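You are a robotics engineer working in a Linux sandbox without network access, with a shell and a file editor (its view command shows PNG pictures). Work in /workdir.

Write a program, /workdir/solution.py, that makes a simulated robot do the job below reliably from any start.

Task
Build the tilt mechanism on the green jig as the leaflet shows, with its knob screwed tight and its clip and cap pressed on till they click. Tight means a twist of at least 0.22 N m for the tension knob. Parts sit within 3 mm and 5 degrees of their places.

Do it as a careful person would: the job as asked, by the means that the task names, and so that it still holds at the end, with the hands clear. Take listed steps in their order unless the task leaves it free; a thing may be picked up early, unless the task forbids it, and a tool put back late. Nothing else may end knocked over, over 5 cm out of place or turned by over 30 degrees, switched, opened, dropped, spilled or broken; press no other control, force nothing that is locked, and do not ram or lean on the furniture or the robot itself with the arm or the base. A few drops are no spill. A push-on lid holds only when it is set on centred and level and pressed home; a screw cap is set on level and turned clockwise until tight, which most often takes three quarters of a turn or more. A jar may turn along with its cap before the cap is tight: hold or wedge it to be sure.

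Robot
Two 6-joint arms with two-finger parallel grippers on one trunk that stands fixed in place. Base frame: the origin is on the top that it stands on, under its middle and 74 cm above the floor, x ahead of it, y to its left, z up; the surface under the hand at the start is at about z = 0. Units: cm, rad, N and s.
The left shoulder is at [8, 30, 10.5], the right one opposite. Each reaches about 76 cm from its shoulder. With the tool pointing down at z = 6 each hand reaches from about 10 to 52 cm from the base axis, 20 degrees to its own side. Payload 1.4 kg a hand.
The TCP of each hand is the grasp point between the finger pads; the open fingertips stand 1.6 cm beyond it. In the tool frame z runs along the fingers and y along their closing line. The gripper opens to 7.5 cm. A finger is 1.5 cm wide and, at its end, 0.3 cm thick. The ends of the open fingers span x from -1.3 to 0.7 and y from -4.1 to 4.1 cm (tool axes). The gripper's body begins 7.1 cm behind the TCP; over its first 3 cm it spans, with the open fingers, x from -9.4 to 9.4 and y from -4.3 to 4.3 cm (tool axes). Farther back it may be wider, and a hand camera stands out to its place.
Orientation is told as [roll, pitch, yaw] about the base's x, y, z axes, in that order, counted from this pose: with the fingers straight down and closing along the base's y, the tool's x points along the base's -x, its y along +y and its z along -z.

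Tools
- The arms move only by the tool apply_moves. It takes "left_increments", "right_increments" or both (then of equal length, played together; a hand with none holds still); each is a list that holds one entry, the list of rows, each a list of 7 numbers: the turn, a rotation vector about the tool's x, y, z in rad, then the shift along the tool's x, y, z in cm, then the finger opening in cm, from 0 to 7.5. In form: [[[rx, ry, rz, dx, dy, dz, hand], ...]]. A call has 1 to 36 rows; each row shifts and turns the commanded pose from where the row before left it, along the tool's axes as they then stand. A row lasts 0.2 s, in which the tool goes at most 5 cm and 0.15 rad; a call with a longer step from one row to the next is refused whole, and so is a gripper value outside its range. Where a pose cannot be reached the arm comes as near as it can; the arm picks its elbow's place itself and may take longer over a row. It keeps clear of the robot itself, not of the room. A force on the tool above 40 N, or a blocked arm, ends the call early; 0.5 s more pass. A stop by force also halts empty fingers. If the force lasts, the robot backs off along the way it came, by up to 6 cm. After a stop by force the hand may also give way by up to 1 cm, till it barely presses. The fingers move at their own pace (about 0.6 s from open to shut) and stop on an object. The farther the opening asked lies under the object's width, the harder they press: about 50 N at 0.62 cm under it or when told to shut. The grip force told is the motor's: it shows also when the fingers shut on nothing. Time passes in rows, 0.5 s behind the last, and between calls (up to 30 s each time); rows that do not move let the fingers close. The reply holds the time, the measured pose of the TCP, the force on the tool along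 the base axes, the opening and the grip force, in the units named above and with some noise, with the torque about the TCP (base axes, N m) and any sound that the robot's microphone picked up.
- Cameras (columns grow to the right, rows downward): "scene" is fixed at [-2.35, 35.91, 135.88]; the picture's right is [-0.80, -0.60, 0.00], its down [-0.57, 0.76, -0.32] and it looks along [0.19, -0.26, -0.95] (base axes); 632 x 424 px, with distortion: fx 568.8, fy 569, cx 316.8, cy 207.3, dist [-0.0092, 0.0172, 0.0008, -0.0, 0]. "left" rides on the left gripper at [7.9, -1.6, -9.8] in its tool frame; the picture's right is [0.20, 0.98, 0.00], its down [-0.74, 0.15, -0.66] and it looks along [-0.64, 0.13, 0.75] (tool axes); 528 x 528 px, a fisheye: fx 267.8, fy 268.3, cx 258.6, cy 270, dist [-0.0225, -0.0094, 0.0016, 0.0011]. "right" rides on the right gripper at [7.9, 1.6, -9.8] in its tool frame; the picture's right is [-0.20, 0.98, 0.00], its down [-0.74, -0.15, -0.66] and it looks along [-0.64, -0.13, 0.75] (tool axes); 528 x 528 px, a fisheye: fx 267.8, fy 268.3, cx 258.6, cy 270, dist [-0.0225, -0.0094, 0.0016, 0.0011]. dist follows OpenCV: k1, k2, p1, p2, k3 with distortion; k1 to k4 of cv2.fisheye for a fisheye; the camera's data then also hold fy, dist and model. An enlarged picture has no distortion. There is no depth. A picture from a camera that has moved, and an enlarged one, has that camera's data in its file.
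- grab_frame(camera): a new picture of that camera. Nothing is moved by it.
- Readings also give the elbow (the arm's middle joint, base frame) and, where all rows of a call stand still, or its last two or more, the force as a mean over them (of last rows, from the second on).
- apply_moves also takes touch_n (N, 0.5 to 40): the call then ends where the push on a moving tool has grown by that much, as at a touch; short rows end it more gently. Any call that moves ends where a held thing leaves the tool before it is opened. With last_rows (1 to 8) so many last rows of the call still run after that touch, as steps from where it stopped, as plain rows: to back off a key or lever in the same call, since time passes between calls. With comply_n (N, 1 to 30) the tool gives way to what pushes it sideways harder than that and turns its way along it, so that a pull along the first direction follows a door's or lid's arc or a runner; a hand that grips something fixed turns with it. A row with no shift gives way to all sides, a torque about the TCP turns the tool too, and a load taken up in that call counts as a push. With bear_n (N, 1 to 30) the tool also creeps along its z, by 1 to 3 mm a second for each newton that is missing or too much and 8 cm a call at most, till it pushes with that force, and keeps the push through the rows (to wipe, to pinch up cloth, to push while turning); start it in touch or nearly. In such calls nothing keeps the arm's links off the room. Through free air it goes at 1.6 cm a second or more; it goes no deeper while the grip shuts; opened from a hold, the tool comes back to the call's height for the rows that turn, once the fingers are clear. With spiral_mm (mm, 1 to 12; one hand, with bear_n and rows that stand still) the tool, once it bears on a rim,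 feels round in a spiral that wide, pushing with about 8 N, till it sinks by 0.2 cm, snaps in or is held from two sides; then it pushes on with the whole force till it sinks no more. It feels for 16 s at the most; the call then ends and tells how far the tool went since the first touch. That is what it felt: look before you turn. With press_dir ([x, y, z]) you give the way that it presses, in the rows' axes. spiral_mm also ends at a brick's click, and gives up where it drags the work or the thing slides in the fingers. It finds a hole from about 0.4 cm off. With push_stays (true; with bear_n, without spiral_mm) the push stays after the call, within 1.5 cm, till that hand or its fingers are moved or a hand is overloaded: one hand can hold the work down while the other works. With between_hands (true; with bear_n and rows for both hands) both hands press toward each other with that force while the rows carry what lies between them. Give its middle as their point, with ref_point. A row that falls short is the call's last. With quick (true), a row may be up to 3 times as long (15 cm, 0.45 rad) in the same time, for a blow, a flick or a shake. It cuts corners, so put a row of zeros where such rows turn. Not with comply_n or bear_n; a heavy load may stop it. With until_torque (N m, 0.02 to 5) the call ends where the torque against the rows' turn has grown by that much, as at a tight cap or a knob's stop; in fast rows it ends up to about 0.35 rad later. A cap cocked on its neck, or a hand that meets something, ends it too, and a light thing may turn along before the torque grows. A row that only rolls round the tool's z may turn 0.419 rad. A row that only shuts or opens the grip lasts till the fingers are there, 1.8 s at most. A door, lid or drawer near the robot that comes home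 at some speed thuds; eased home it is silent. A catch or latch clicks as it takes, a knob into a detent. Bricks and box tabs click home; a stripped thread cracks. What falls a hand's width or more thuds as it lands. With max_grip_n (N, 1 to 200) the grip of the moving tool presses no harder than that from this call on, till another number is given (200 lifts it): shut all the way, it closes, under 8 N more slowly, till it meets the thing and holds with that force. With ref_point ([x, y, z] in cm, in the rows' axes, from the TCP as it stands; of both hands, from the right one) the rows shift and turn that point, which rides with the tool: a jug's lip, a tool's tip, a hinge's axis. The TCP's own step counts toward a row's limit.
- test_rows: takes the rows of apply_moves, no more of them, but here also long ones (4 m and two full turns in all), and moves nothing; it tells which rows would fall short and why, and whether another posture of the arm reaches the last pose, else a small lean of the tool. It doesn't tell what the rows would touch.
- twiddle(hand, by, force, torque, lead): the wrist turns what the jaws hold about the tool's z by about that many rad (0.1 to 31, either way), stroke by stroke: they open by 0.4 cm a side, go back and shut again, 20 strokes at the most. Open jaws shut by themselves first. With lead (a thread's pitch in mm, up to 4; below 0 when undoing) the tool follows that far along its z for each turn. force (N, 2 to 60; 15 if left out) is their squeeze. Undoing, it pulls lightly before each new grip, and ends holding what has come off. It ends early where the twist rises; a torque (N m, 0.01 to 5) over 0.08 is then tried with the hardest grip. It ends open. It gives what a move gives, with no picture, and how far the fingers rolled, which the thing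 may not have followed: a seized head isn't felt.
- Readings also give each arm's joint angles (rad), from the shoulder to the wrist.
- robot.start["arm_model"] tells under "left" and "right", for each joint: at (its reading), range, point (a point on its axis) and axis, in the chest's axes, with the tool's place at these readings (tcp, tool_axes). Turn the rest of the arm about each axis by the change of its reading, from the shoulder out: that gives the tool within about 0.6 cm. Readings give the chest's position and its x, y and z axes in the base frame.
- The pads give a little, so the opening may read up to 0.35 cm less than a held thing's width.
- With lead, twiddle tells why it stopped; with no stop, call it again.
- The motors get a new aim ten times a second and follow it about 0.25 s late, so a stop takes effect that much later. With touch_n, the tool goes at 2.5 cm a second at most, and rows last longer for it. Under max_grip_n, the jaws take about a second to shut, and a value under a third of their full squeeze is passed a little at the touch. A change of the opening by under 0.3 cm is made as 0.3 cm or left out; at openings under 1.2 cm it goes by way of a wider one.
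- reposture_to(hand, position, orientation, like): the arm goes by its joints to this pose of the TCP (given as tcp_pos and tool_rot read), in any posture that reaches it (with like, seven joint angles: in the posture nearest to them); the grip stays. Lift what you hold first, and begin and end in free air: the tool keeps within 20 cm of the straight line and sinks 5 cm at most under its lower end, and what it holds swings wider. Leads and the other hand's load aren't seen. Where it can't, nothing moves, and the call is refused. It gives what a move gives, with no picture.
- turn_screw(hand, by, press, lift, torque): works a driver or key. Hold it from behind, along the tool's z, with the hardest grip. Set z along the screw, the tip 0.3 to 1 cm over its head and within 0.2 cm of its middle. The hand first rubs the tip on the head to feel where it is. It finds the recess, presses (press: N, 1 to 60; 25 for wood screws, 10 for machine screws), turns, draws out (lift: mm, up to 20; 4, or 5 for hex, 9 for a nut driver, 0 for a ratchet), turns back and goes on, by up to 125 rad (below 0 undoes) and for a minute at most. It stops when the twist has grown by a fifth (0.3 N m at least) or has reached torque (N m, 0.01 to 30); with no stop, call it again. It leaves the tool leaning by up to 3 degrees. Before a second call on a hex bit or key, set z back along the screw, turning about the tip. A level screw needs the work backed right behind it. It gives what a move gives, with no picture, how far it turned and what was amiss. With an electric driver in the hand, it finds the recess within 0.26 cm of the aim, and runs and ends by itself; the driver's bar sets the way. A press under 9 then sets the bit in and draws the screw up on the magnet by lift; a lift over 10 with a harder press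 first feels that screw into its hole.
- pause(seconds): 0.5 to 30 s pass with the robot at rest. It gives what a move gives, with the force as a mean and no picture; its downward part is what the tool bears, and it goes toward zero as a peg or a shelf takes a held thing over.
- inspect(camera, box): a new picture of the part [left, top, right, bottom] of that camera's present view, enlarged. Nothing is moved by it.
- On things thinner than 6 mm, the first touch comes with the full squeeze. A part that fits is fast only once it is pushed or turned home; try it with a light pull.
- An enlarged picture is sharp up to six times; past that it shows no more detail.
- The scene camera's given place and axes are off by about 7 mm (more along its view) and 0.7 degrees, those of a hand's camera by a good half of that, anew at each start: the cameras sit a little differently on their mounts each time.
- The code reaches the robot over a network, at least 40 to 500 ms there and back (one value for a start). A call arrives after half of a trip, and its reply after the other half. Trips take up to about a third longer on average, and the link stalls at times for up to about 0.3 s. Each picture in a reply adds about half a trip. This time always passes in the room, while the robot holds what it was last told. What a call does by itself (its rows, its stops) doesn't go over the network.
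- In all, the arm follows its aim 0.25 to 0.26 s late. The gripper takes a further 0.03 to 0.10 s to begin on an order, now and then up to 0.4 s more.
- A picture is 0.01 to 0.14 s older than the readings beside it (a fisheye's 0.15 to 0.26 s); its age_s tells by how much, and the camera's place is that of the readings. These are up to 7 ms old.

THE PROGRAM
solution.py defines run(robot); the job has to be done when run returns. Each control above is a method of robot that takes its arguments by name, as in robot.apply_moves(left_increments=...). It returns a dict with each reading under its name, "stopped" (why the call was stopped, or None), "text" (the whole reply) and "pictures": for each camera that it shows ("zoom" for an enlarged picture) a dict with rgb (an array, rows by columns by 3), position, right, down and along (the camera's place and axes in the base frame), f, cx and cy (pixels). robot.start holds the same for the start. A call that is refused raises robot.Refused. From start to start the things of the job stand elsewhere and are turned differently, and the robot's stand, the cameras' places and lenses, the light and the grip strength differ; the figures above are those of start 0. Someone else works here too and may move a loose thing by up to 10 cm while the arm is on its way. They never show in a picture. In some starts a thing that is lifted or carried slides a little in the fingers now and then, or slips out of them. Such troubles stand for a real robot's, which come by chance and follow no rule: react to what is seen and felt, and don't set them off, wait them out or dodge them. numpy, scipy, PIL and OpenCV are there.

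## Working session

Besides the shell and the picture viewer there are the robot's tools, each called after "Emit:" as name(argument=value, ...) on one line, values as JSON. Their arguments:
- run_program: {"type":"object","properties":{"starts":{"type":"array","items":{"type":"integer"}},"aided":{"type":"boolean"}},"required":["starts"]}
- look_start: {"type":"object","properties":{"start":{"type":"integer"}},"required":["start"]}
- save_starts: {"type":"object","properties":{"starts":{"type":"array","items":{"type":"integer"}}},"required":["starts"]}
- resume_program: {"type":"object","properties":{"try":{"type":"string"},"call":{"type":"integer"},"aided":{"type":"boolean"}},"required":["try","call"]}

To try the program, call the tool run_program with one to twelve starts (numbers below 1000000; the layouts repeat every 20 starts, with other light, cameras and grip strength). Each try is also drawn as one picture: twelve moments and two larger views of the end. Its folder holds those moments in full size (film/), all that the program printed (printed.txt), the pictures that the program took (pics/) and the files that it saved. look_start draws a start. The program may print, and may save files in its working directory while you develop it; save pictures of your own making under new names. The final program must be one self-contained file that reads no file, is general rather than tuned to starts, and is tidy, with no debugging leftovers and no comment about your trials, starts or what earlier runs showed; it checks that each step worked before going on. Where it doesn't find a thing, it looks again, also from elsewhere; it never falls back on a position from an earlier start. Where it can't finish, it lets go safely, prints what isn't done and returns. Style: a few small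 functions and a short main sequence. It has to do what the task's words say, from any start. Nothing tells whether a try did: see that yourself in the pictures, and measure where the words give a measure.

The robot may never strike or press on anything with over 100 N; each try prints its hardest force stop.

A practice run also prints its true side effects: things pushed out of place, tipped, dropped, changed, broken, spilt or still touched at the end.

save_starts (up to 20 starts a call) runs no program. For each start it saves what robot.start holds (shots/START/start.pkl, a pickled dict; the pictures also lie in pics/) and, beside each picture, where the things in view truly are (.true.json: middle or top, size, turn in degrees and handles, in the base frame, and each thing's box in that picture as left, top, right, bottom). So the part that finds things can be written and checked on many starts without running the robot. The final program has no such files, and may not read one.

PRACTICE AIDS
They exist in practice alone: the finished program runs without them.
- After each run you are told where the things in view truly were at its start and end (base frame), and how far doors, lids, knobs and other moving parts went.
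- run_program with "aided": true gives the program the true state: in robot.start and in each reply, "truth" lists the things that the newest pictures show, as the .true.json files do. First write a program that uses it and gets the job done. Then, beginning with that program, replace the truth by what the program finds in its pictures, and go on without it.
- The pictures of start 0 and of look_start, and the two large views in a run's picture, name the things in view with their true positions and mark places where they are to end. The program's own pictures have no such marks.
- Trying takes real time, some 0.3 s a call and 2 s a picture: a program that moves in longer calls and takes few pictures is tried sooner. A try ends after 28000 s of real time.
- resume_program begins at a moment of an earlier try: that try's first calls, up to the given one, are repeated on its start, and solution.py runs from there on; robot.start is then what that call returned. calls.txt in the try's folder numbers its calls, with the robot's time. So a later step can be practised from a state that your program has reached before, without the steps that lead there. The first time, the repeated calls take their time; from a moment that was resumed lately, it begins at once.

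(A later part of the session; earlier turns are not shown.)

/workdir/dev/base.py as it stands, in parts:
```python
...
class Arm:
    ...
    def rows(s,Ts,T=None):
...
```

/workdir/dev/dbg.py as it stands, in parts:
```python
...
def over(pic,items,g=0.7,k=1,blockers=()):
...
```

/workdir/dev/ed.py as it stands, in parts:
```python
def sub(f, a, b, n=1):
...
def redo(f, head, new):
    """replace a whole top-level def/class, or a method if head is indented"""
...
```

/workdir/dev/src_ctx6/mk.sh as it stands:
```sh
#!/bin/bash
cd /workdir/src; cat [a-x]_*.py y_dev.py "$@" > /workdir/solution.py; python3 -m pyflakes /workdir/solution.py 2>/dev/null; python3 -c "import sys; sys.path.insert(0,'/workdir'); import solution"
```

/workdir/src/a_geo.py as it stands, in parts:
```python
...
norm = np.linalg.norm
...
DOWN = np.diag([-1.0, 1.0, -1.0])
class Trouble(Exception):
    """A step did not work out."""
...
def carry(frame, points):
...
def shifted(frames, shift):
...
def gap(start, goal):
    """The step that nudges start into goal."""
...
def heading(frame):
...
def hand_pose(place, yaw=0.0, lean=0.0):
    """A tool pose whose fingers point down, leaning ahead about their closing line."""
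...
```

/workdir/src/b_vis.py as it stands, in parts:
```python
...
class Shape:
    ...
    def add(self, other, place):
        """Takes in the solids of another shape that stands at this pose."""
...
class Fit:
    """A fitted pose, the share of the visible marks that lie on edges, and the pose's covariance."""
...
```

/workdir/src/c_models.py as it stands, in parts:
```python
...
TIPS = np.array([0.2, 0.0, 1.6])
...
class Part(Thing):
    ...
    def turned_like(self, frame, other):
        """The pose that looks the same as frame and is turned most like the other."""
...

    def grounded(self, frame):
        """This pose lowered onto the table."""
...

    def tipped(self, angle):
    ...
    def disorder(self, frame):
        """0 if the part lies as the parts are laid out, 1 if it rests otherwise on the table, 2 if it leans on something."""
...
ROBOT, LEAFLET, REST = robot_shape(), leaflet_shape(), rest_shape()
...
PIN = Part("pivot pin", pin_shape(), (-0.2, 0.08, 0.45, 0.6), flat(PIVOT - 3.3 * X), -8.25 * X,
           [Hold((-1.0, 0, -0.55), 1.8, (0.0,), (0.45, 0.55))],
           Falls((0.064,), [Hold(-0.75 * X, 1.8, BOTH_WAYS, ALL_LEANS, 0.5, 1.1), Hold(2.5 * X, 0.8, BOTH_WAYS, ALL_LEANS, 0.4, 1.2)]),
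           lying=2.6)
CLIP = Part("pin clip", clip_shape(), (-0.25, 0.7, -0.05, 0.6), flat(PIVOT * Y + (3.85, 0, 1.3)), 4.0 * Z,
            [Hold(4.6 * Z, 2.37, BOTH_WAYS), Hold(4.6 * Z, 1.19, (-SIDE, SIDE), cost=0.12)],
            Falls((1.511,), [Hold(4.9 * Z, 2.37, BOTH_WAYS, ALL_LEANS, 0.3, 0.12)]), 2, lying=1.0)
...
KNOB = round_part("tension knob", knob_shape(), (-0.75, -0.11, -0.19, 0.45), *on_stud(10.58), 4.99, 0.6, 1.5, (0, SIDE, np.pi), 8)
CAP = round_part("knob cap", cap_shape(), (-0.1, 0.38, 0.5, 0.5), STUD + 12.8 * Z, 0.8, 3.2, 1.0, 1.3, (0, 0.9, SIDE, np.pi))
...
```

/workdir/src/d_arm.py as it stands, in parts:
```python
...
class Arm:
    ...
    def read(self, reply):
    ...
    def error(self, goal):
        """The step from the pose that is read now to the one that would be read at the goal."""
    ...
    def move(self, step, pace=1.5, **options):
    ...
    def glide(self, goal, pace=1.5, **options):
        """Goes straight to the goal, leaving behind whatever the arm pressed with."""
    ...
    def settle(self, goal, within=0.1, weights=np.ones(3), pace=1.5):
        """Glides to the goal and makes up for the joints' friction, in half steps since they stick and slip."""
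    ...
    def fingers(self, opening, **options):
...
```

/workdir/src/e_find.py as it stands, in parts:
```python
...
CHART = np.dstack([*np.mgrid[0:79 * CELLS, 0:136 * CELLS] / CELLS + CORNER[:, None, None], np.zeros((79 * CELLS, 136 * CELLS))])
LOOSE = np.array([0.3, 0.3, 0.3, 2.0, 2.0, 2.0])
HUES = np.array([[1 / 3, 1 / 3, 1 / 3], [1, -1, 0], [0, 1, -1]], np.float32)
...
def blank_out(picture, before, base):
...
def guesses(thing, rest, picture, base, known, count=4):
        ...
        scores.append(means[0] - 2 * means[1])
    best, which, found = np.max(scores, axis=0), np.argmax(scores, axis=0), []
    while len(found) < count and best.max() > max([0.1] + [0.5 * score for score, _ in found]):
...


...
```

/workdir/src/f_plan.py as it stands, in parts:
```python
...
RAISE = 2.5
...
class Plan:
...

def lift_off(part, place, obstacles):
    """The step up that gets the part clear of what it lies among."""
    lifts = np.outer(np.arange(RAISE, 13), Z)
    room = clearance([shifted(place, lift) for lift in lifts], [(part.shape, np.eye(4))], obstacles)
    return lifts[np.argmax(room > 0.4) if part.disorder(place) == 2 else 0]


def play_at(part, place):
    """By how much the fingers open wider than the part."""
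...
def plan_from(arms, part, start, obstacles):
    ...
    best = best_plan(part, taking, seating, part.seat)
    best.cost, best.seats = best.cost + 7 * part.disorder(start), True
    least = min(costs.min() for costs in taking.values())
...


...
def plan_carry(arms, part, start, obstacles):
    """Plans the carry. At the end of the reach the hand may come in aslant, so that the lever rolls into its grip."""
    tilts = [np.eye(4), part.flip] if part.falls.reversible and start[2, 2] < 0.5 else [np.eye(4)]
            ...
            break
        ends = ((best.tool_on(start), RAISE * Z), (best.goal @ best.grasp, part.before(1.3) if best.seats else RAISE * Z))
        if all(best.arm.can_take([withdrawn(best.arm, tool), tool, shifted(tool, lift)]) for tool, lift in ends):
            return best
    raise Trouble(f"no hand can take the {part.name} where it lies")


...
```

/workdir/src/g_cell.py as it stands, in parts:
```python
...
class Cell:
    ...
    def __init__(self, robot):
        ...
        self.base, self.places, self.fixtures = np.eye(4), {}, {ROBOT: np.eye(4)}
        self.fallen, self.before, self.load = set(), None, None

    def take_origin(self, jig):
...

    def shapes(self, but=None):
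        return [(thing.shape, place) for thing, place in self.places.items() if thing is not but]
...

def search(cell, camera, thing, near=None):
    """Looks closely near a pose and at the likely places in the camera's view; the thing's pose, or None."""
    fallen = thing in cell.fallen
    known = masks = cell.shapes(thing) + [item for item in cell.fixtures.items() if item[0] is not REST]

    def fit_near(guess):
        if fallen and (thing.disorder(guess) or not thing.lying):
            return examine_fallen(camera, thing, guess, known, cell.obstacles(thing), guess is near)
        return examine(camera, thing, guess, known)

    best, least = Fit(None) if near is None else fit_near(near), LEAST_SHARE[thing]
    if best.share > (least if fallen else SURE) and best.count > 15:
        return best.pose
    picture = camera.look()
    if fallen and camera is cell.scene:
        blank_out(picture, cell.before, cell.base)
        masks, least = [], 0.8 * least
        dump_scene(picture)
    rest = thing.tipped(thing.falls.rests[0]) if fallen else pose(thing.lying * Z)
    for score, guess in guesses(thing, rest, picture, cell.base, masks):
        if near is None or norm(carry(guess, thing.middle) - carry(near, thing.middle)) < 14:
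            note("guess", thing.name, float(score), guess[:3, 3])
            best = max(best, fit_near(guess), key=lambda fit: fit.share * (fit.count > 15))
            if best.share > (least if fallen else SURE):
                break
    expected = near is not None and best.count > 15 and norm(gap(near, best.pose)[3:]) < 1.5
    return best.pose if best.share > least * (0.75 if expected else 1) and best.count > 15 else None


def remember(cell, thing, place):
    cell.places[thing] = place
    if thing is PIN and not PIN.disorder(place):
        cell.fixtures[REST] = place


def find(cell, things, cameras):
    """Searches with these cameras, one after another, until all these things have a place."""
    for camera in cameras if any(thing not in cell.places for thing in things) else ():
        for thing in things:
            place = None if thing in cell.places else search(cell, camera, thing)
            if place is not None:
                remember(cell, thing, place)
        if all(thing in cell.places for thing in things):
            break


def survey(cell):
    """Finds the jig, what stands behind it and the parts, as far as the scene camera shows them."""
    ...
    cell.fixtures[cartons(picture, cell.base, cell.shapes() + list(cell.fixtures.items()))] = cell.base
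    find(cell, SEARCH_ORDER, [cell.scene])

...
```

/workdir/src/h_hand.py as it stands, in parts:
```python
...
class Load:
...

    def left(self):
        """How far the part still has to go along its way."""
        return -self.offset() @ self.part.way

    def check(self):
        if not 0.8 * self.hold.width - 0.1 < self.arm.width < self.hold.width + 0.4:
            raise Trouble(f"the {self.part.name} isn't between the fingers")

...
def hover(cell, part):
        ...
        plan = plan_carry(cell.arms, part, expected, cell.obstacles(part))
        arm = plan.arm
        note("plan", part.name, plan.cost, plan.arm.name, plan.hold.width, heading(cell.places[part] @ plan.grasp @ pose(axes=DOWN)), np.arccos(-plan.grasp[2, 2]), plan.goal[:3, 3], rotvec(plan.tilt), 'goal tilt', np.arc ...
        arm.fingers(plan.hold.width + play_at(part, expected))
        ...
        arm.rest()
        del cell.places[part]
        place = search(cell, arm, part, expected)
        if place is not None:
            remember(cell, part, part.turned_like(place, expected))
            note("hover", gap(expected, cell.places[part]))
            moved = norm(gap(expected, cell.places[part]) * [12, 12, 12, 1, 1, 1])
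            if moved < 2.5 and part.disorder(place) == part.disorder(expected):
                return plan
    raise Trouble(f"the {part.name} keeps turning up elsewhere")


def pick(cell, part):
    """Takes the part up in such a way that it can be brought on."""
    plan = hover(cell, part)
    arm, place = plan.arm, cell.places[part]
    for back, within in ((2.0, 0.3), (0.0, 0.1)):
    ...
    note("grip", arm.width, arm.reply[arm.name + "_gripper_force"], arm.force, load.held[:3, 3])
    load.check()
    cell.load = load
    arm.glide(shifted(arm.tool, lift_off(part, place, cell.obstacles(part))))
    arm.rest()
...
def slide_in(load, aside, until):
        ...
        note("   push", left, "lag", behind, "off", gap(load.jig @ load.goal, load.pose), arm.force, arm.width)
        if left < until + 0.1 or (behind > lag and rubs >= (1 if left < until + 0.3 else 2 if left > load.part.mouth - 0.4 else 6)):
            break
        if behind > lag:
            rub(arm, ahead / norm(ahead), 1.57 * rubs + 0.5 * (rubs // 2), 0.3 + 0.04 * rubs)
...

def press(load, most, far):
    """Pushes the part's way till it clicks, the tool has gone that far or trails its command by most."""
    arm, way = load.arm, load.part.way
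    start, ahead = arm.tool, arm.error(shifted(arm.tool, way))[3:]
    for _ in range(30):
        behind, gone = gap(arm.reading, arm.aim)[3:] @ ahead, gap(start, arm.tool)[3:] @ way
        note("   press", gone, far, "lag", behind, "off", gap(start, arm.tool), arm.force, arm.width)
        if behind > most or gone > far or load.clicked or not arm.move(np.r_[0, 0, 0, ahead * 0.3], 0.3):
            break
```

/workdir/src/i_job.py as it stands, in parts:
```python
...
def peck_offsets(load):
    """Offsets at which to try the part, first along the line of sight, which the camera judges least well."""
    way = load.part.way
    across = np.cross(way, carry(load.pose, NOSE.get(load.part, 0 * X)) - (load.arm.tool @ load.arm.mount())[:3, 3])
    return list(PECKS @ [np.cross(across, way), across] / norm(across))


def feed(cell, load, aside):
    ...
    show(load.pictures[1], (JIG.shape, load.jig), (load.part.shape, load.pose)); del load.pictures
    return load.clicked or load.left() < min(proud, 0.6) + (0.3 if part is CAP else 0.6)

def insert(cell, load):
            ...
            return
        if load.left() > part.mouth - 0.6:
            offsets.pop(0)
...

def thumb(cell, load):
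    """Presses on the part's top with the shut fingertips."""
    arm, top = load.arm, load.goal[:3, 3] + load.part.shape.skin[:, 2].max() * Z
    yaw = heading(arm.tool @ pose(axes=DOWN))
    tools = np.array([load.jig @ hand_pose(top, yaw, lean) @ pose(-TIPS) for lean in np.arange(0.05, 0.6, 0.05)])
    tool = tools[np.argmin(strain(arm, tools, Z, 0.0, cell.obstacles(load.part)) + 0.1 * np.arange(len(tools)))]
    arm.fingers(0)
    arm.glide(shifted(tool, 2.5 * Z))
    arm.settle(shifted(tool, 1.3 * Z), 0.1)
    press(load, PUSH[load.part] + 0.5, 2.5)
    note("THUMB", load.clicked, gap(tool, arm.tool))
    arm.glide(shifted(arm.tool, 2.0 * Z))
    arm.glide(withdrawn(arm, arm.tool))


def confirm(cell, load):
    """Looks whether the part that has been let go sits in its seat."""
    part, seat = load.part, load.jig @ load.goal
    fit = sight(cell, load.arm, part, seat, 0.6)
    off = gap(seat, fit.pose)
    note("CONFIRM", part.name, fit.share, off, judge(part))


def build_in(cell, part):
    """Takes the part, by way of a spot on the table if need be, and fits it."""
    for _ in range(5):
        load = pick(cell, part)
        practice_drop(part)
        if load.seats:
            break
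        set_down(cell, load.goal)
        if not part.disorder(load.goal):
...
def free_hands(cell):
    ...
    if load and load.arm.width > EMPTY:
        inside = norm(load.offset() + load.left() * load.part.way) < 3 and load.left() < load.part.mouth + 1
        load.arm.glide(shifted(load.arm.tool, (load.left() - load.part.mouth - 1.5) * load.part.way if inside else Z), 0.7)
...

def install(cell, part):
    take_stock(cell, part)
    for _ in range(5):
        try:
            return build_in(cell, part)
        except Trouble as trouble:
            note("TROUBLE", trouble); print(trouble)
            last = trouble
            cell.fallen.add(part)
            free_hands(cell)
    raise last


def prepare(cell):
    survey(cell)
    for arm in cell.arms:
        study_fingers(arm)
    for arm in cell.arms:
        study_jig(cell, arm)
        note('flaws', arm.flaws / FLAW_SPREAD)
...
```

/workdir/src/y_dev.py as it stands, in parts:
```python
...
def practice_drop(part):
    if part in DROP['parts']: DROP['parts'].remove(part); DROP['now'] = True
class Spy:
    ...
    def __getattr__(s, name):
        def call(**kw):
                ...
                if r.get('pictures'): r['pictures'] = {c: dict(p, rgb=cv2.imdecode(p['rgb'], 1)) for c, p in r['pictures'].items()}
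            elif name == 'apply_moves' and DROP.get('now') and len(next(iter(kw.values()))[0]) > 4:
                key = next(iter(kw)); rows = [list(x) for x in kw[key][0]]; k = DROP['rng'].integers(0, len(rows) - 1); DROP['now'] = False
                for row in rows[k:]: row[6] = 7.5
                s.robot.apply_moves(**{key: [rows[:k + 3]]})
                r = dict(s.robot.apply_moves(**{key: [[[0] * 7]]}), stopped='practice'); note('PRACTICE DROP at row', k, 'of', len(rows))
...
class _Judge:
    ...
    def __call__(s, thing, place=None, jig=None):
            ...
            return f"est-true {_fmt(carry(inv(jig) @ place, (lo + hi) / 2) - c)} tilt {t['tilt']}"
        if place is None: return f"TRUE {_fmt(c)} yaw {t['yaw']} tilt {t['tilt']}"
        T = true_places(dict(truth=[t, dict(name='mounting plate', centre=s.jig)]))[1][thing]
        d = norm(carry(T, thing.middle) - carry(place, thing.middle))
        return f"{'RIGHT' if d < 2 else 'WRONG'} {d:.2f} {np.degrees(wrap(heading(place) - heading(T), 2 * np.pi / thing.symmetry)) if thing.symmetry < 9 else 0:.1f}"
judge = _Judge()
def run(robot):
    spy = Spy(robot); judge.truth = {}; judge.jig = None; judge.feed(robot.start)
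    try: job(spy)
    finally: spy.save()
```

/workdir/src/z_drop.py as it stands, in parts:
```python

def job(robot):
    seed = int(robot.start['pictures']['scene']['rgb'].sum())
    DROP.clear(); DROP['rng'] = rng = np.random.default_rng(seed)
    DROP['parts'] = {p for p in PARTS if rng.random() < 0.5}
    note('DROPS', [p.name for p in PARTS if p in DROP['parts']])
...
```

```bash
cd /workdir; cp -r src dev/src_ctx8; cat dev/ed.py; cat > /tmp/e1.py <<'E'
from ed import *
# --- search: reach mask, hunches and decoys
sub('e_find.py','''LOOSE = np.array(''','''IN_REACH = (np.hypot(CHART[..., 0] - 8, np.abs(CHART[..., 1]) - 30) < 58) & (np.abs(CHART[..., 1]) < 60)
LOOSE = np.array(''')
sub('e_find.py','best, which, found = np.max(scores, axis=0), np.argmax','best, which, found = np.max(scores, axis=0) * IN_REACH, np.argmax')
sub('g_cell.py','''        self.fallen, self.before, self.load = set(), None, None
''','''        self.fallen, self.hunches, self.decoys, self.built = set(), [], [], {}
        self.before = self.load = None
''')
redo('g_cell.py','def search(','''def search(cell, camera, thing, near=None):
    """Looks closely near a pose and at the likely places in the camera's view; the thing's pose, or None.

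    A find that is weak, or that has misled before, is only noted as a hunch.
    """
    fallen = thing in cell.fallen
    known = masks = cell.shapes(thing) + [item for item in cell.fixtures.items() if item[0] is not REST]

    def fit_near(guess):
        if fallen and (thing.disorder(guess) or not thing.lying):
            fit = examine_fallen(camera, thing, guess, known, cell.obstacles(thing), guess is near)
        else:
            fit = examine(camera, thing, guess, known)
        return fit if fit.count > 15 else Fit(guess)

    best, least = Fit(None) if near is None else fit_near(near), LEAST_SHARE[thing]
    if best.share > (least if fallen else SURE):
        return best.pose
    picture = camera.look()
    if fallen and camera is cell.scene:
        blank_out(picture, cell.before, cell.base)
        masks, least = [], 0.8 * least
        dump_scene(picture)
    rest = thing.tipped(thing.falls.rests[0]) if fallen else pose(thing.lying * Z)
    for score, guess in guesses(thing, rest, picture, cell.base, masks):
        if near is not None and norm(carry(guess, thing.middle) - carry(near, thing.middle)) > 14:
            continue
        note("guess", thing.name, float(score), guess[:3, 3])
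        fit = fit_near(guess)
        if score * fit.share > 0.4 * least and all(norm(gap(decoy, fit.pose)[3:]) > 0.4 for decoy in cell.decoys):
            best = max(best, fit, key=lambda one: one.share)
        elif fit.share > least:
            cell.hunches.append((score * fit.share, thing, fit.pose))
        if best.share > (least if fallen else SURE):
            break
    expected = near is not None and norm(gap(near, best.pose)[3:]) < 1.5
    return best.pose if best.share > least * (0.75 if expected else 1) else None
''')
sub('g_cell.py','''def remember(cell, thing, place):
    cell.places[thing] = place
    if thing is PIN and not PIN.disorder(place):
        cell.fixtures[REST] = place


''','')
sub('g_cell.py','''    def shapes(self, but=None):''','''    def remember(self, thing, place):
        self.places[thing] = place
        if thing is PIN and not PIN.disorder(place):
            self.fixtures[REST] = place

    def doubt(self, thing):
        """Forgets where the thing was believed to be, and is wary of finding it just there again."""
        if thing in self.places:
            self.decoys.append(self.places.pop(thing))

    def shapes(self, but=None):''')
redo('g_cell.py','def find(','''def spot(cell, things, camera):
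    """Searches this camera's view for the things that have no place yet; tells whether all have one now."""
    for thing in things:
        place = None if thing in cell.places else search(cell, camera, thing)
        if place is not None:
            cell.remember(thing, place)
    return all(thing in cell.places for thing in things)


def find(cell, things, cameras):
    """Searches with one camera after another until all these things have a place; the best hunches are the last resort."""
    cell.hunches = []
    if not all(thing in cell.places for thing in things) and not any(spot(cell, things, camera) for camera in cameras):
        for _, thing, place in sorted(cell.hunches, key=lambda hunch: -hunch[0]):
            if thing not in cell.places:
                note("HUNCH", thing.name, place[:3, 3])
                cell.remember(thing, place)
''')
sub('g_cell.py','find(cell, SEARCH_ORDER, [cell.scene])','spot(cell, SEARCH_ORDER, cell.scene)')
sub('h_hand.py','''        if place is not None:
            remember(cell, part, part.turned_like(place, expected))
            note("hover", gap(expected, cell.places[part]))
            moved = norm(gap(expected, cell.places[part]) * [12, 12, 12, 1, 1, 1])
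            if moved < 2.5 and part.disorder(place) == part.disorder(expected):
                return plan
''','''        if place is None:
            cell.decoys.append(expected)
            continue
        cell.remember(part, part.turned_like(place, expected))
        note("hover", gap(expected, cell.places[part]))
        moved = norm(gap(expected, cell.places[part]) * [12, 12, 12, 1, 1, 1])
        if moved < 2.5 and part.disorder(place) == part.disorder(expected):
            return plan
''')
# --- parts in their seats
sub('c_models.py','''    def grounded(self, frame):''','''    def misfit(self, frame):
        """How far this pose is from the seat: the turn, the distance along the part's way, and that across it."""
        miss = gap(self.seat, self.turned_like(frame, self.seat))
        return norm(miss[:3]), -miss[3:] @ self.way, norm(np.cross(miss[3:], self.way))

    def sits(self, frame):
        return (np.abs(self.misfit(frame)) < (0.07, 0.6, 0.7)).all()

    def has_entered(self, frame):
        return (np.array(self.misfit(frame)) < (0.4, self.mouth + 0.5, 1.5)).all()

    def grounded(self, frame):''')
redo('f_plan.py','def lift_off(','''def lift_off(part, place, obstacles):
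    """The step that gets the part out of its seat, or up and clear of what it lies among."""
    if part.has_entered(place):
        return (part.misfit(place)[1] - part.mouth - 1.3) * part.way
    lifts = np.outer(np.arange(RAISE, 13), Z)
    room = clearance([shifted(place, lift) for lift in lifts], [(part.shape, np.eye(4))], obstacles)
    return lifts[np.argmax(room > 0.4) if part.disorder(place) == 2 else 0]
''')
sub('f_plan.py','best.cost, best.seats = best.cost + 7 * part.disorder(start), True','best.cost, best.seats = best.cost + 7 * part.disorder(start) * (not part.has_entered(start)), True')
sub('f_plan.py','''        ends = ((best.tool_on(start), RAISE * Z), (best.goal''','''        ends = ((best.tool_on(start), lift_off(part, start, obstacles)),
                (best.goal''')
sub('h_hand.py','''def pick(cell, part):
    """Takes the part up in such a way that it can be brought on."""
    plan = hover(cell, part)
''','''def pick(cell, part, plan):
    """Takes up the part that the hand is over."""
''')
sub('h_hand.py','''    def left(self):
        """How far the part still has to go along its way."""
        return -self.offset() @ self.part.way
''','''    def left(self):
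        """How far the part still has to go along its way."""
        return -self.offset() @ self.part.way

    def astray(self):
        return norm(np.cross(self.offset(), self.part.way))
''')
sub('h_hand.py','''        if left < until + 0.1 or (behind > lag and rubs >= (1 if left < until + 0.3 else 2 if left > load.part.mouth - 0.4 else 6)):
            break
''','''        patience = 1 if left < until + 0.3 else 2 if left > load.part.mouth - 0.4 else 6
        if left < until + 0.1 or (behind > lag and rubs >= patience) or load.astray() > 1.3:
            break
''')
redo('h_hand.py','def press(','''def press(load, most, far):
    """Pushes the part's way till it clicks, the tool has gone that far, trails its command by most or slides aside."""
    arm, way = load.arm, load.part.way
    start, ahead = arm.tool, arm.error(shifted(arm.tool, way))[3:]
    for _ in range(30):
        behind, gone = gap(arm.reading, arm.aim)[3:] @ ahead, gap(start, arm.tool)[3:]
        note("   press", gone @ way, far, "lag", behind, "off", gap(start, arm.tool), arm.force, arm.width)
        aside = gone - way * (gone @ way)
        if behind > most or gone @ way > far or norm(aside) > 0.9 or load.clicked:
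            break
        if not arm.move(arm.error(shifted(arm.tool, 0.3 * way - 0.6 * aside * (norm(aside) > 0.25))), 0.3):
            break
''')
sub('i_job.py','''    way = load.part.way
    across = np.cross(way''','''    way = load.part.way
    if load.part is CLIP:
        return list(np.outer((0, 0, -1, 1, -2, 2, -3, 3, 0), 0.14 * X))
    across = np.cross(way''')
sub('i_job.py','''    return load.clicked or load.left() < min(proud, 0.6) + (0.3 if part is CAP else 0.6)''','''    return load.clicked or (load.left() < min(proud, 0.6) + (0.3 if part is CAP else 0.6) and load.astray() < 0.9)''')
sub('i_job.py','if load.left() > part.mouth - 0.6:','if part is CLIP or load.left() > part.mouth - 0.6:')
redo('i_job.py','def thumb(','''def thumb(cell, load):
    """Pushes a part that has been let go on into its seat, with the shut fingertips."""
    arm, part, way = load.arm, load.part, load.part.way
    back = carry(load.goal, (-2.1, 0, -0.3) if part is PIN else part.shape.skin[:, 2].max() * Z)
    yaw = heading(load.goal @ load.grasp @ pose(axes=DOWN))
    tools = np.array([load.jig @ hand_pose(back, yaw, lean) @ pose(-TIPS) for lean in np.arange(0.05, 0.6, 0.05)])
    leaning = 0.1 * np.arange(len(tools)) * (-1 if part is PIN else 1)
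    tool = tools[np.argmin(strain(arm, tools, -way, 0.0, cell.obstacles(part)) + leaning)]
    arm.fingers(0)
    if part is PIN:
        cell.travel(arm, withdrawn(arm, shifted(tool, -2.5 * way)))
    arm.glide(shifted(tool, -2.5 * way))
    arm.settle(shifted(tool, -1.3 * way), 0.1)
    press(load, PUSH[part] + 0.5, 2.5)
    note("THUMB", part.name, load.clicked, gap(tool, arm.tool), judge(part))
    arm.glide(shifted(arm.tool, -2.0 * way))
    arm.glide(withdrawn(arm, arm.tool))
''')
redo('i_job.py','def confirm(','''def confirm(cell, load):
    """Checks that the part that has been let go is home: a push fit by its click, a loose part by sight."""
    part = load.part
    if part in (CLIP, CAP):
        for _ in range(2):
            if not load.clicked:
                thumb(cell, load)
        if not load.clicked:
            raise Trouble(f"the {part.name} doesn't click")
    elif part is not KNOB:
        seat = load.jig @ load.goal
        fit = sight(cell, load.arm, part, seat, 0.6)
        note("CONFIRM", part.name, fit.share, gap(seat, fit.pose), judge(part))
        if fit.share < 0.65 * LEAST_SHARE[part] or norm(gap(seat, fit.pose)[3:]) > 0.8:
            raise Trouble(f"the {part.name} hasn't stayed in its seat")
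''')
redo('i_job.py','def build_in(','''def fetch(cell, part):
    """Takes the part in a grip that serves for fitting it, by way of the table if need be; None if it lies in its seat."""
    for _ in range(5):
        plan = hover(cell, part)
        if part not in (PIN, *PROUD) and part.sits(cell.places[part]):
            note("SITS", part.name, judge(part))
            cell.places[part] = part.seat
            return None
        load = pick(cell, part, plan)
        practice_drop(part)
        if load.seats:
            return load
        set_down(cell, load.goal)
        if not part.disorder(load.goal):
            cell.fallen.discard(part)
    raise Trouble(f"the {part.name} can't be brought into a good grip")


def build_in(cell, load):
    checkpoint(load.part.name + " held", cell)
    insert(cell, load)
    if load.part is KNOB:
        screw(cell, load)
    load.arm.glide(load.arm.tool)
    let_go(cell)
    confirm(cell, load)
    cell.built[load.part] = load
''')
sub('i_job.py','inside = norm(load.offset() + load.left() * load.part.way) < 3 and','inside = load.astray() < 3 and')
redo('i_job.py','def install(','''def install(cell, part):
    """Fits one part; after a mishap, finds it and tries anew."""
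    take_stock(cell, part)
    for attempt in range(6):
        try:
            load = fetch(cell, part)
            return load and build_in(cell, load)
        except Trouble as trouble:
            note("TROUBLE", trouble); print(trouble)
            if attempt == 5:
                raise
        cell.fallen.add(part)
        balked = cell.load and cell.load.arm.width > EMPTY
        if not cell.load:
            cell.doubt(part)
        free_hands(cell)
        if part is CLIP and balked:
            thumb(cell, cell.built[PIN])
''')
E
PYTHONPATH=/workdir/dev python3 /tmp/e1.py; cd src; ./mk.sh z_all.py
```

```text
def sub(f, a, b, n=1):
    f = '/workdir/src/' + f
    s = open(f).read()
    assert s.count(a) >= 1, (f, a)
    if n == 1: assert s.count(a) == 1, (f, a, s.count(a))
    open(f, 'w').write(s.replace(a, b))
def redo(f, head, new):
    """replace a whole top-level def/class, or a method if head is indented"""
    import re
    f = '/workdir/src/' + f
    s = open(f).read(); i = s.index(head); assert s.count(head) == 1, head
    ind = len(head) - len(head.lstrip())
    m = re.compile(r'\n\n+(?= {0,%d}\S)' % ind).search(s, i)
    j = m.start() if m else len(s.rstrip('\n'))
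    open(f, 'w').write(s[:i] + new.strip('\n') + s[j:] if new.strip() else s[:i].rstrip('\n') + s[j:])
```

```bash
cd /workdir; cat > /tmp/e2.py <<'E'
from ed import *
sub('f_plan.py','''    raise Trouble(f"no hand can take the {part.name} where it lies")''','''    return None''')
sub('f_plan.py','''"""Plans the carry. At the end''','''"""A plan, or None. At the end''')
sub('h_hand.py','''        arm = plan.arm
        note("plan"''','''        if plan is None:
            note("NO PLAN", part.name, expected[:3, 3], part.disorder(expected))
            cell.doubt(part)
            continue
        arm = plan.arm
        note("plan"''')
sub('h_hand.py','''        del cell.places[part]
        place = search(cell, arm, part, expected)
        if place is None:
            cell.decoys.append(expected)
            continue
''','''        place = search(cell, arm, part, expected)
        if place is None:
            cell.doubt(part)
            continue
''')
sub('h_hand.py','keeps turning up elsewhere','lies where no hand gets at it')
sub('h_hand.py','''    load.check()
    cell.load = load
''','''    if arm.width < EMPTY:
        cell.doubt(part)
    load.check()
    cell.load = load
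''')
sub('i_job.py','''        if not cell.load:
            cell.doubt(part)
''','')
sub('g_cell.py','''        if thing in self.places:
            self.decoys.append(self.places.pop(thing))
''','''        self.decoys.append(self.places.pop(thing))
''')
E
PYTHONPATH=/workdir/dev python3 /tmp/e2.py; cd src; ./mk.sh z_all.py; cat ../dev/t2.py | head -40; cat ../dev/t4.py | head -40
```

```text
import sys,json,glob,pickle,time; sys.path.insert(0,'/workdir')
from solution import *
class Rb:
    def test_rows(s,**k): return dict(text="ok")
def fake(s):
    rb=Rb(); rb.start=pickle.load(open(f'/workdir/shots/{s}/start.pkl','rb')); rb.start['truth']=json.load(open(glob.glob(f'/workdir/shots/{s}/pics/*scene*.true.json')[0]))['things']
    cell=Cell(rb); jig,pl=true_places(rb.start); cell.take_origin(jig)
    for k,v in pl.items(): remember(cell,k,v)
    for t in rb.start['truth']:
        T=cell.base@flat([*t['centre'][:2],0],np.radians(t['yaw']+90))
        if 'leaflet' in t['name']: cell.fixtures[LEAFLET]=T
        if 'box' in t['name']: cell.fixtures[Shape().block((-t['size'][1]/2,t['size'][1]/2),(-t['size'][0]/2,t['size'][0]/2),(0,10))]=T
    return cell
if __name__=='__main__':
  for s in map(int,sys.argv[1:]) if sys.argv[1:] else range(20):
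    cell=fake(s); out=[]; t=time.time()
    for part in PARTS:
        txt=part.name.split()[1][:4]
        while part in cell.places:
            try: p=plan_carry(cell.arms,part,cell.places[part],cell.obstacles(part))
            except Trouble: txt+=' XXXXX'; break
            txt+=f' {p.cost:.1f}{p.arm.name[0]}{np.arctan2(-p.grasp[0,2]*np.cos(heading(p.grasp@pose(axes=DOWN)))-p.grasp[1,2]*np.sin(heading(p.grasp@pose(axes=DOWN))),-p.grasp[2,2])*-100:.0f}'+('*' if p.hold.cost else '')
            if norm(p.goal[:3,3]-part.seat[:3,3])<.01: break
            cell.places[part]=p.goal
        out.append(txt)
        cell.places[part]=part.seat
    print(f'{s:2d}','|'.join(out),round(time.time()-t),flush=True)
import sys; sys.path.insert(0,'/workdir/dev')
from t2 import *
rng=np.random.default_rng(int(sys.argv[1]))
names=sys.argv[3:]
for part in PARTS:
  if names and part.name.split()[1] not in names: continue
  for k in range(int(sys.argv[2])):
    s=int(rng.integers(20)); cell=fake(s); origin=cell.places[part]
    for p in PARTS[:PARTS.index(part)]: cell.places[p]=p.seat
    del cell.places[part]
    ob=cell.obstacles(part)
    rests=[a for a in part.falls.rests if a] or part.falls.rests
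    for _ in range(200):
        f=rng.uniform(0,1); xy=origin[:2,3]*f+part.seat[:2,3]*(1-f)+rng.normal(0,4,2)
        ang=rng.choice(rests); T=flat((*xy,0),rng.uniform(-np.pi,np.pi))@part.tipped(ang)
        if clearance([T],[(part.shape,np.eye(4))],ob)[0]>0.3 and ob.distance(carry(T,part.shape.skin)+.3*Z).min()>0: break
    cell.places[part]=T; txt=''; t=time.time()
    for n in range(5):
        try: p=plan_carry(cell.arms,part,cell.places[part],cell.obstacles(part))
        except Trouble: txt+=' XXXXX'; break
        tool=p.tool_on(cell.places[part])
        txt+=f' [{p.cost:.1f}{p.arm.name[0]} w{p.hold.width} lean{np.degrees(np.arccos(-tool[2,2])):.0f} ->tilt{np.degrees(np.arccos(np.clip(p.goal[2,2],-1,1))):.0f} lean{np.degrees(np.arccos(-(p.goal@p.grasp)[2,2])):.0f}]'
        if p.seats: txt+=' OK'; break
        cell.places[part]=part.laid(p.goal) if p.goal[2,2]<.99 else p.goal
    print(f'{part.name[:14]:14s} L{s:2d} at{xy.round(0)} rest{ang:.1f} yaw{np.degrees(heading(T)):.0f} dis{part.disorder(T)}',txt,round(time.time()-t),flush=True)
```

```bash
cd /workdir; cat > /tmp/e3.py <<'E'
from ed import *
sub('y_dev.py',"""DROP['parts'].remove(part); DROP['now'] = True""","""DROP['parts'].remove(part); DROP['now'] = 1 if DROP['rng'].random() < DROP.get('early', 0.6) else int(DROP['rng'].integers(3, 16))""")
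sub('y_dev.py',"""            elif name == 'apply_moves' and DROP.get('now') and len(next(iter(kw.values()))[0]) > 4:
                key = next(iter(kw)); rows = [list(x) for x in kw[key][0]]; k = DROP['rng'].integers(0, len(rows) - 1); DROP['now'] = False
                for row in rows[k:]: row[6] = 7.5
""","""            elif name == 'apply_moves' and DROP.get('now') and not DROP.update(now=DROP['now'] - 1) and not DROP['now']:
                key = next(iter(kw)); rows = [list(x) for x in kw[key][0]]; k = DROP['rng'].integers(0, len(rows)); rows += [[0.0] * 7] * 3
                for row in rows[k:]: row[6] = 7.5 if len(rows) > 7 else min(7.5, _LOG[-1][2].get(key[:-10] + 'grip_width', 5) + 1.2)
""")
s=open('/workdir/src/z_drop.py').read().replace("rng.random() < 0.5","rng.random() < 0.4").replace("seed = int(","seed = 1 + int(")
open('/workdir/src/z_drop.py','w').write(s)
sub('i_job.py','''    cell.built[load.part] = load
''','''    cell.built[load.part] = load
    if load.part is PIN and DROP.get("rng"): thumb(cell, load)
''')
import re
for f in ('t2','t4'):
    s=open(f'/workdir/dev/{f}.py').read()
    s=s.replace('remember(cell,k,v)','cell.remember(k,v)').replace("try: p=plan_carry(","p=plan_carry(").replace("except Trouble: txt","if p is None: txt")
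    open(f'/workdir/dev/{f}.py','w').write(s)
E
PYTHONPATH=/workdir/dev python3 /tmp/e3.py; cd src; ./mk.sh z_drop.py; python3 ../dev/t2.py 3
```

```text
 3 stop 0.1l5|leve 1.7l15|hous 4.6l5* 0.4l35|pin 1.5l45|clip 1.1l45|cup 1.0l35|spri 1.2r45|disc 1.0r45|knob 0.5l45|cap 1.6l45 7
```

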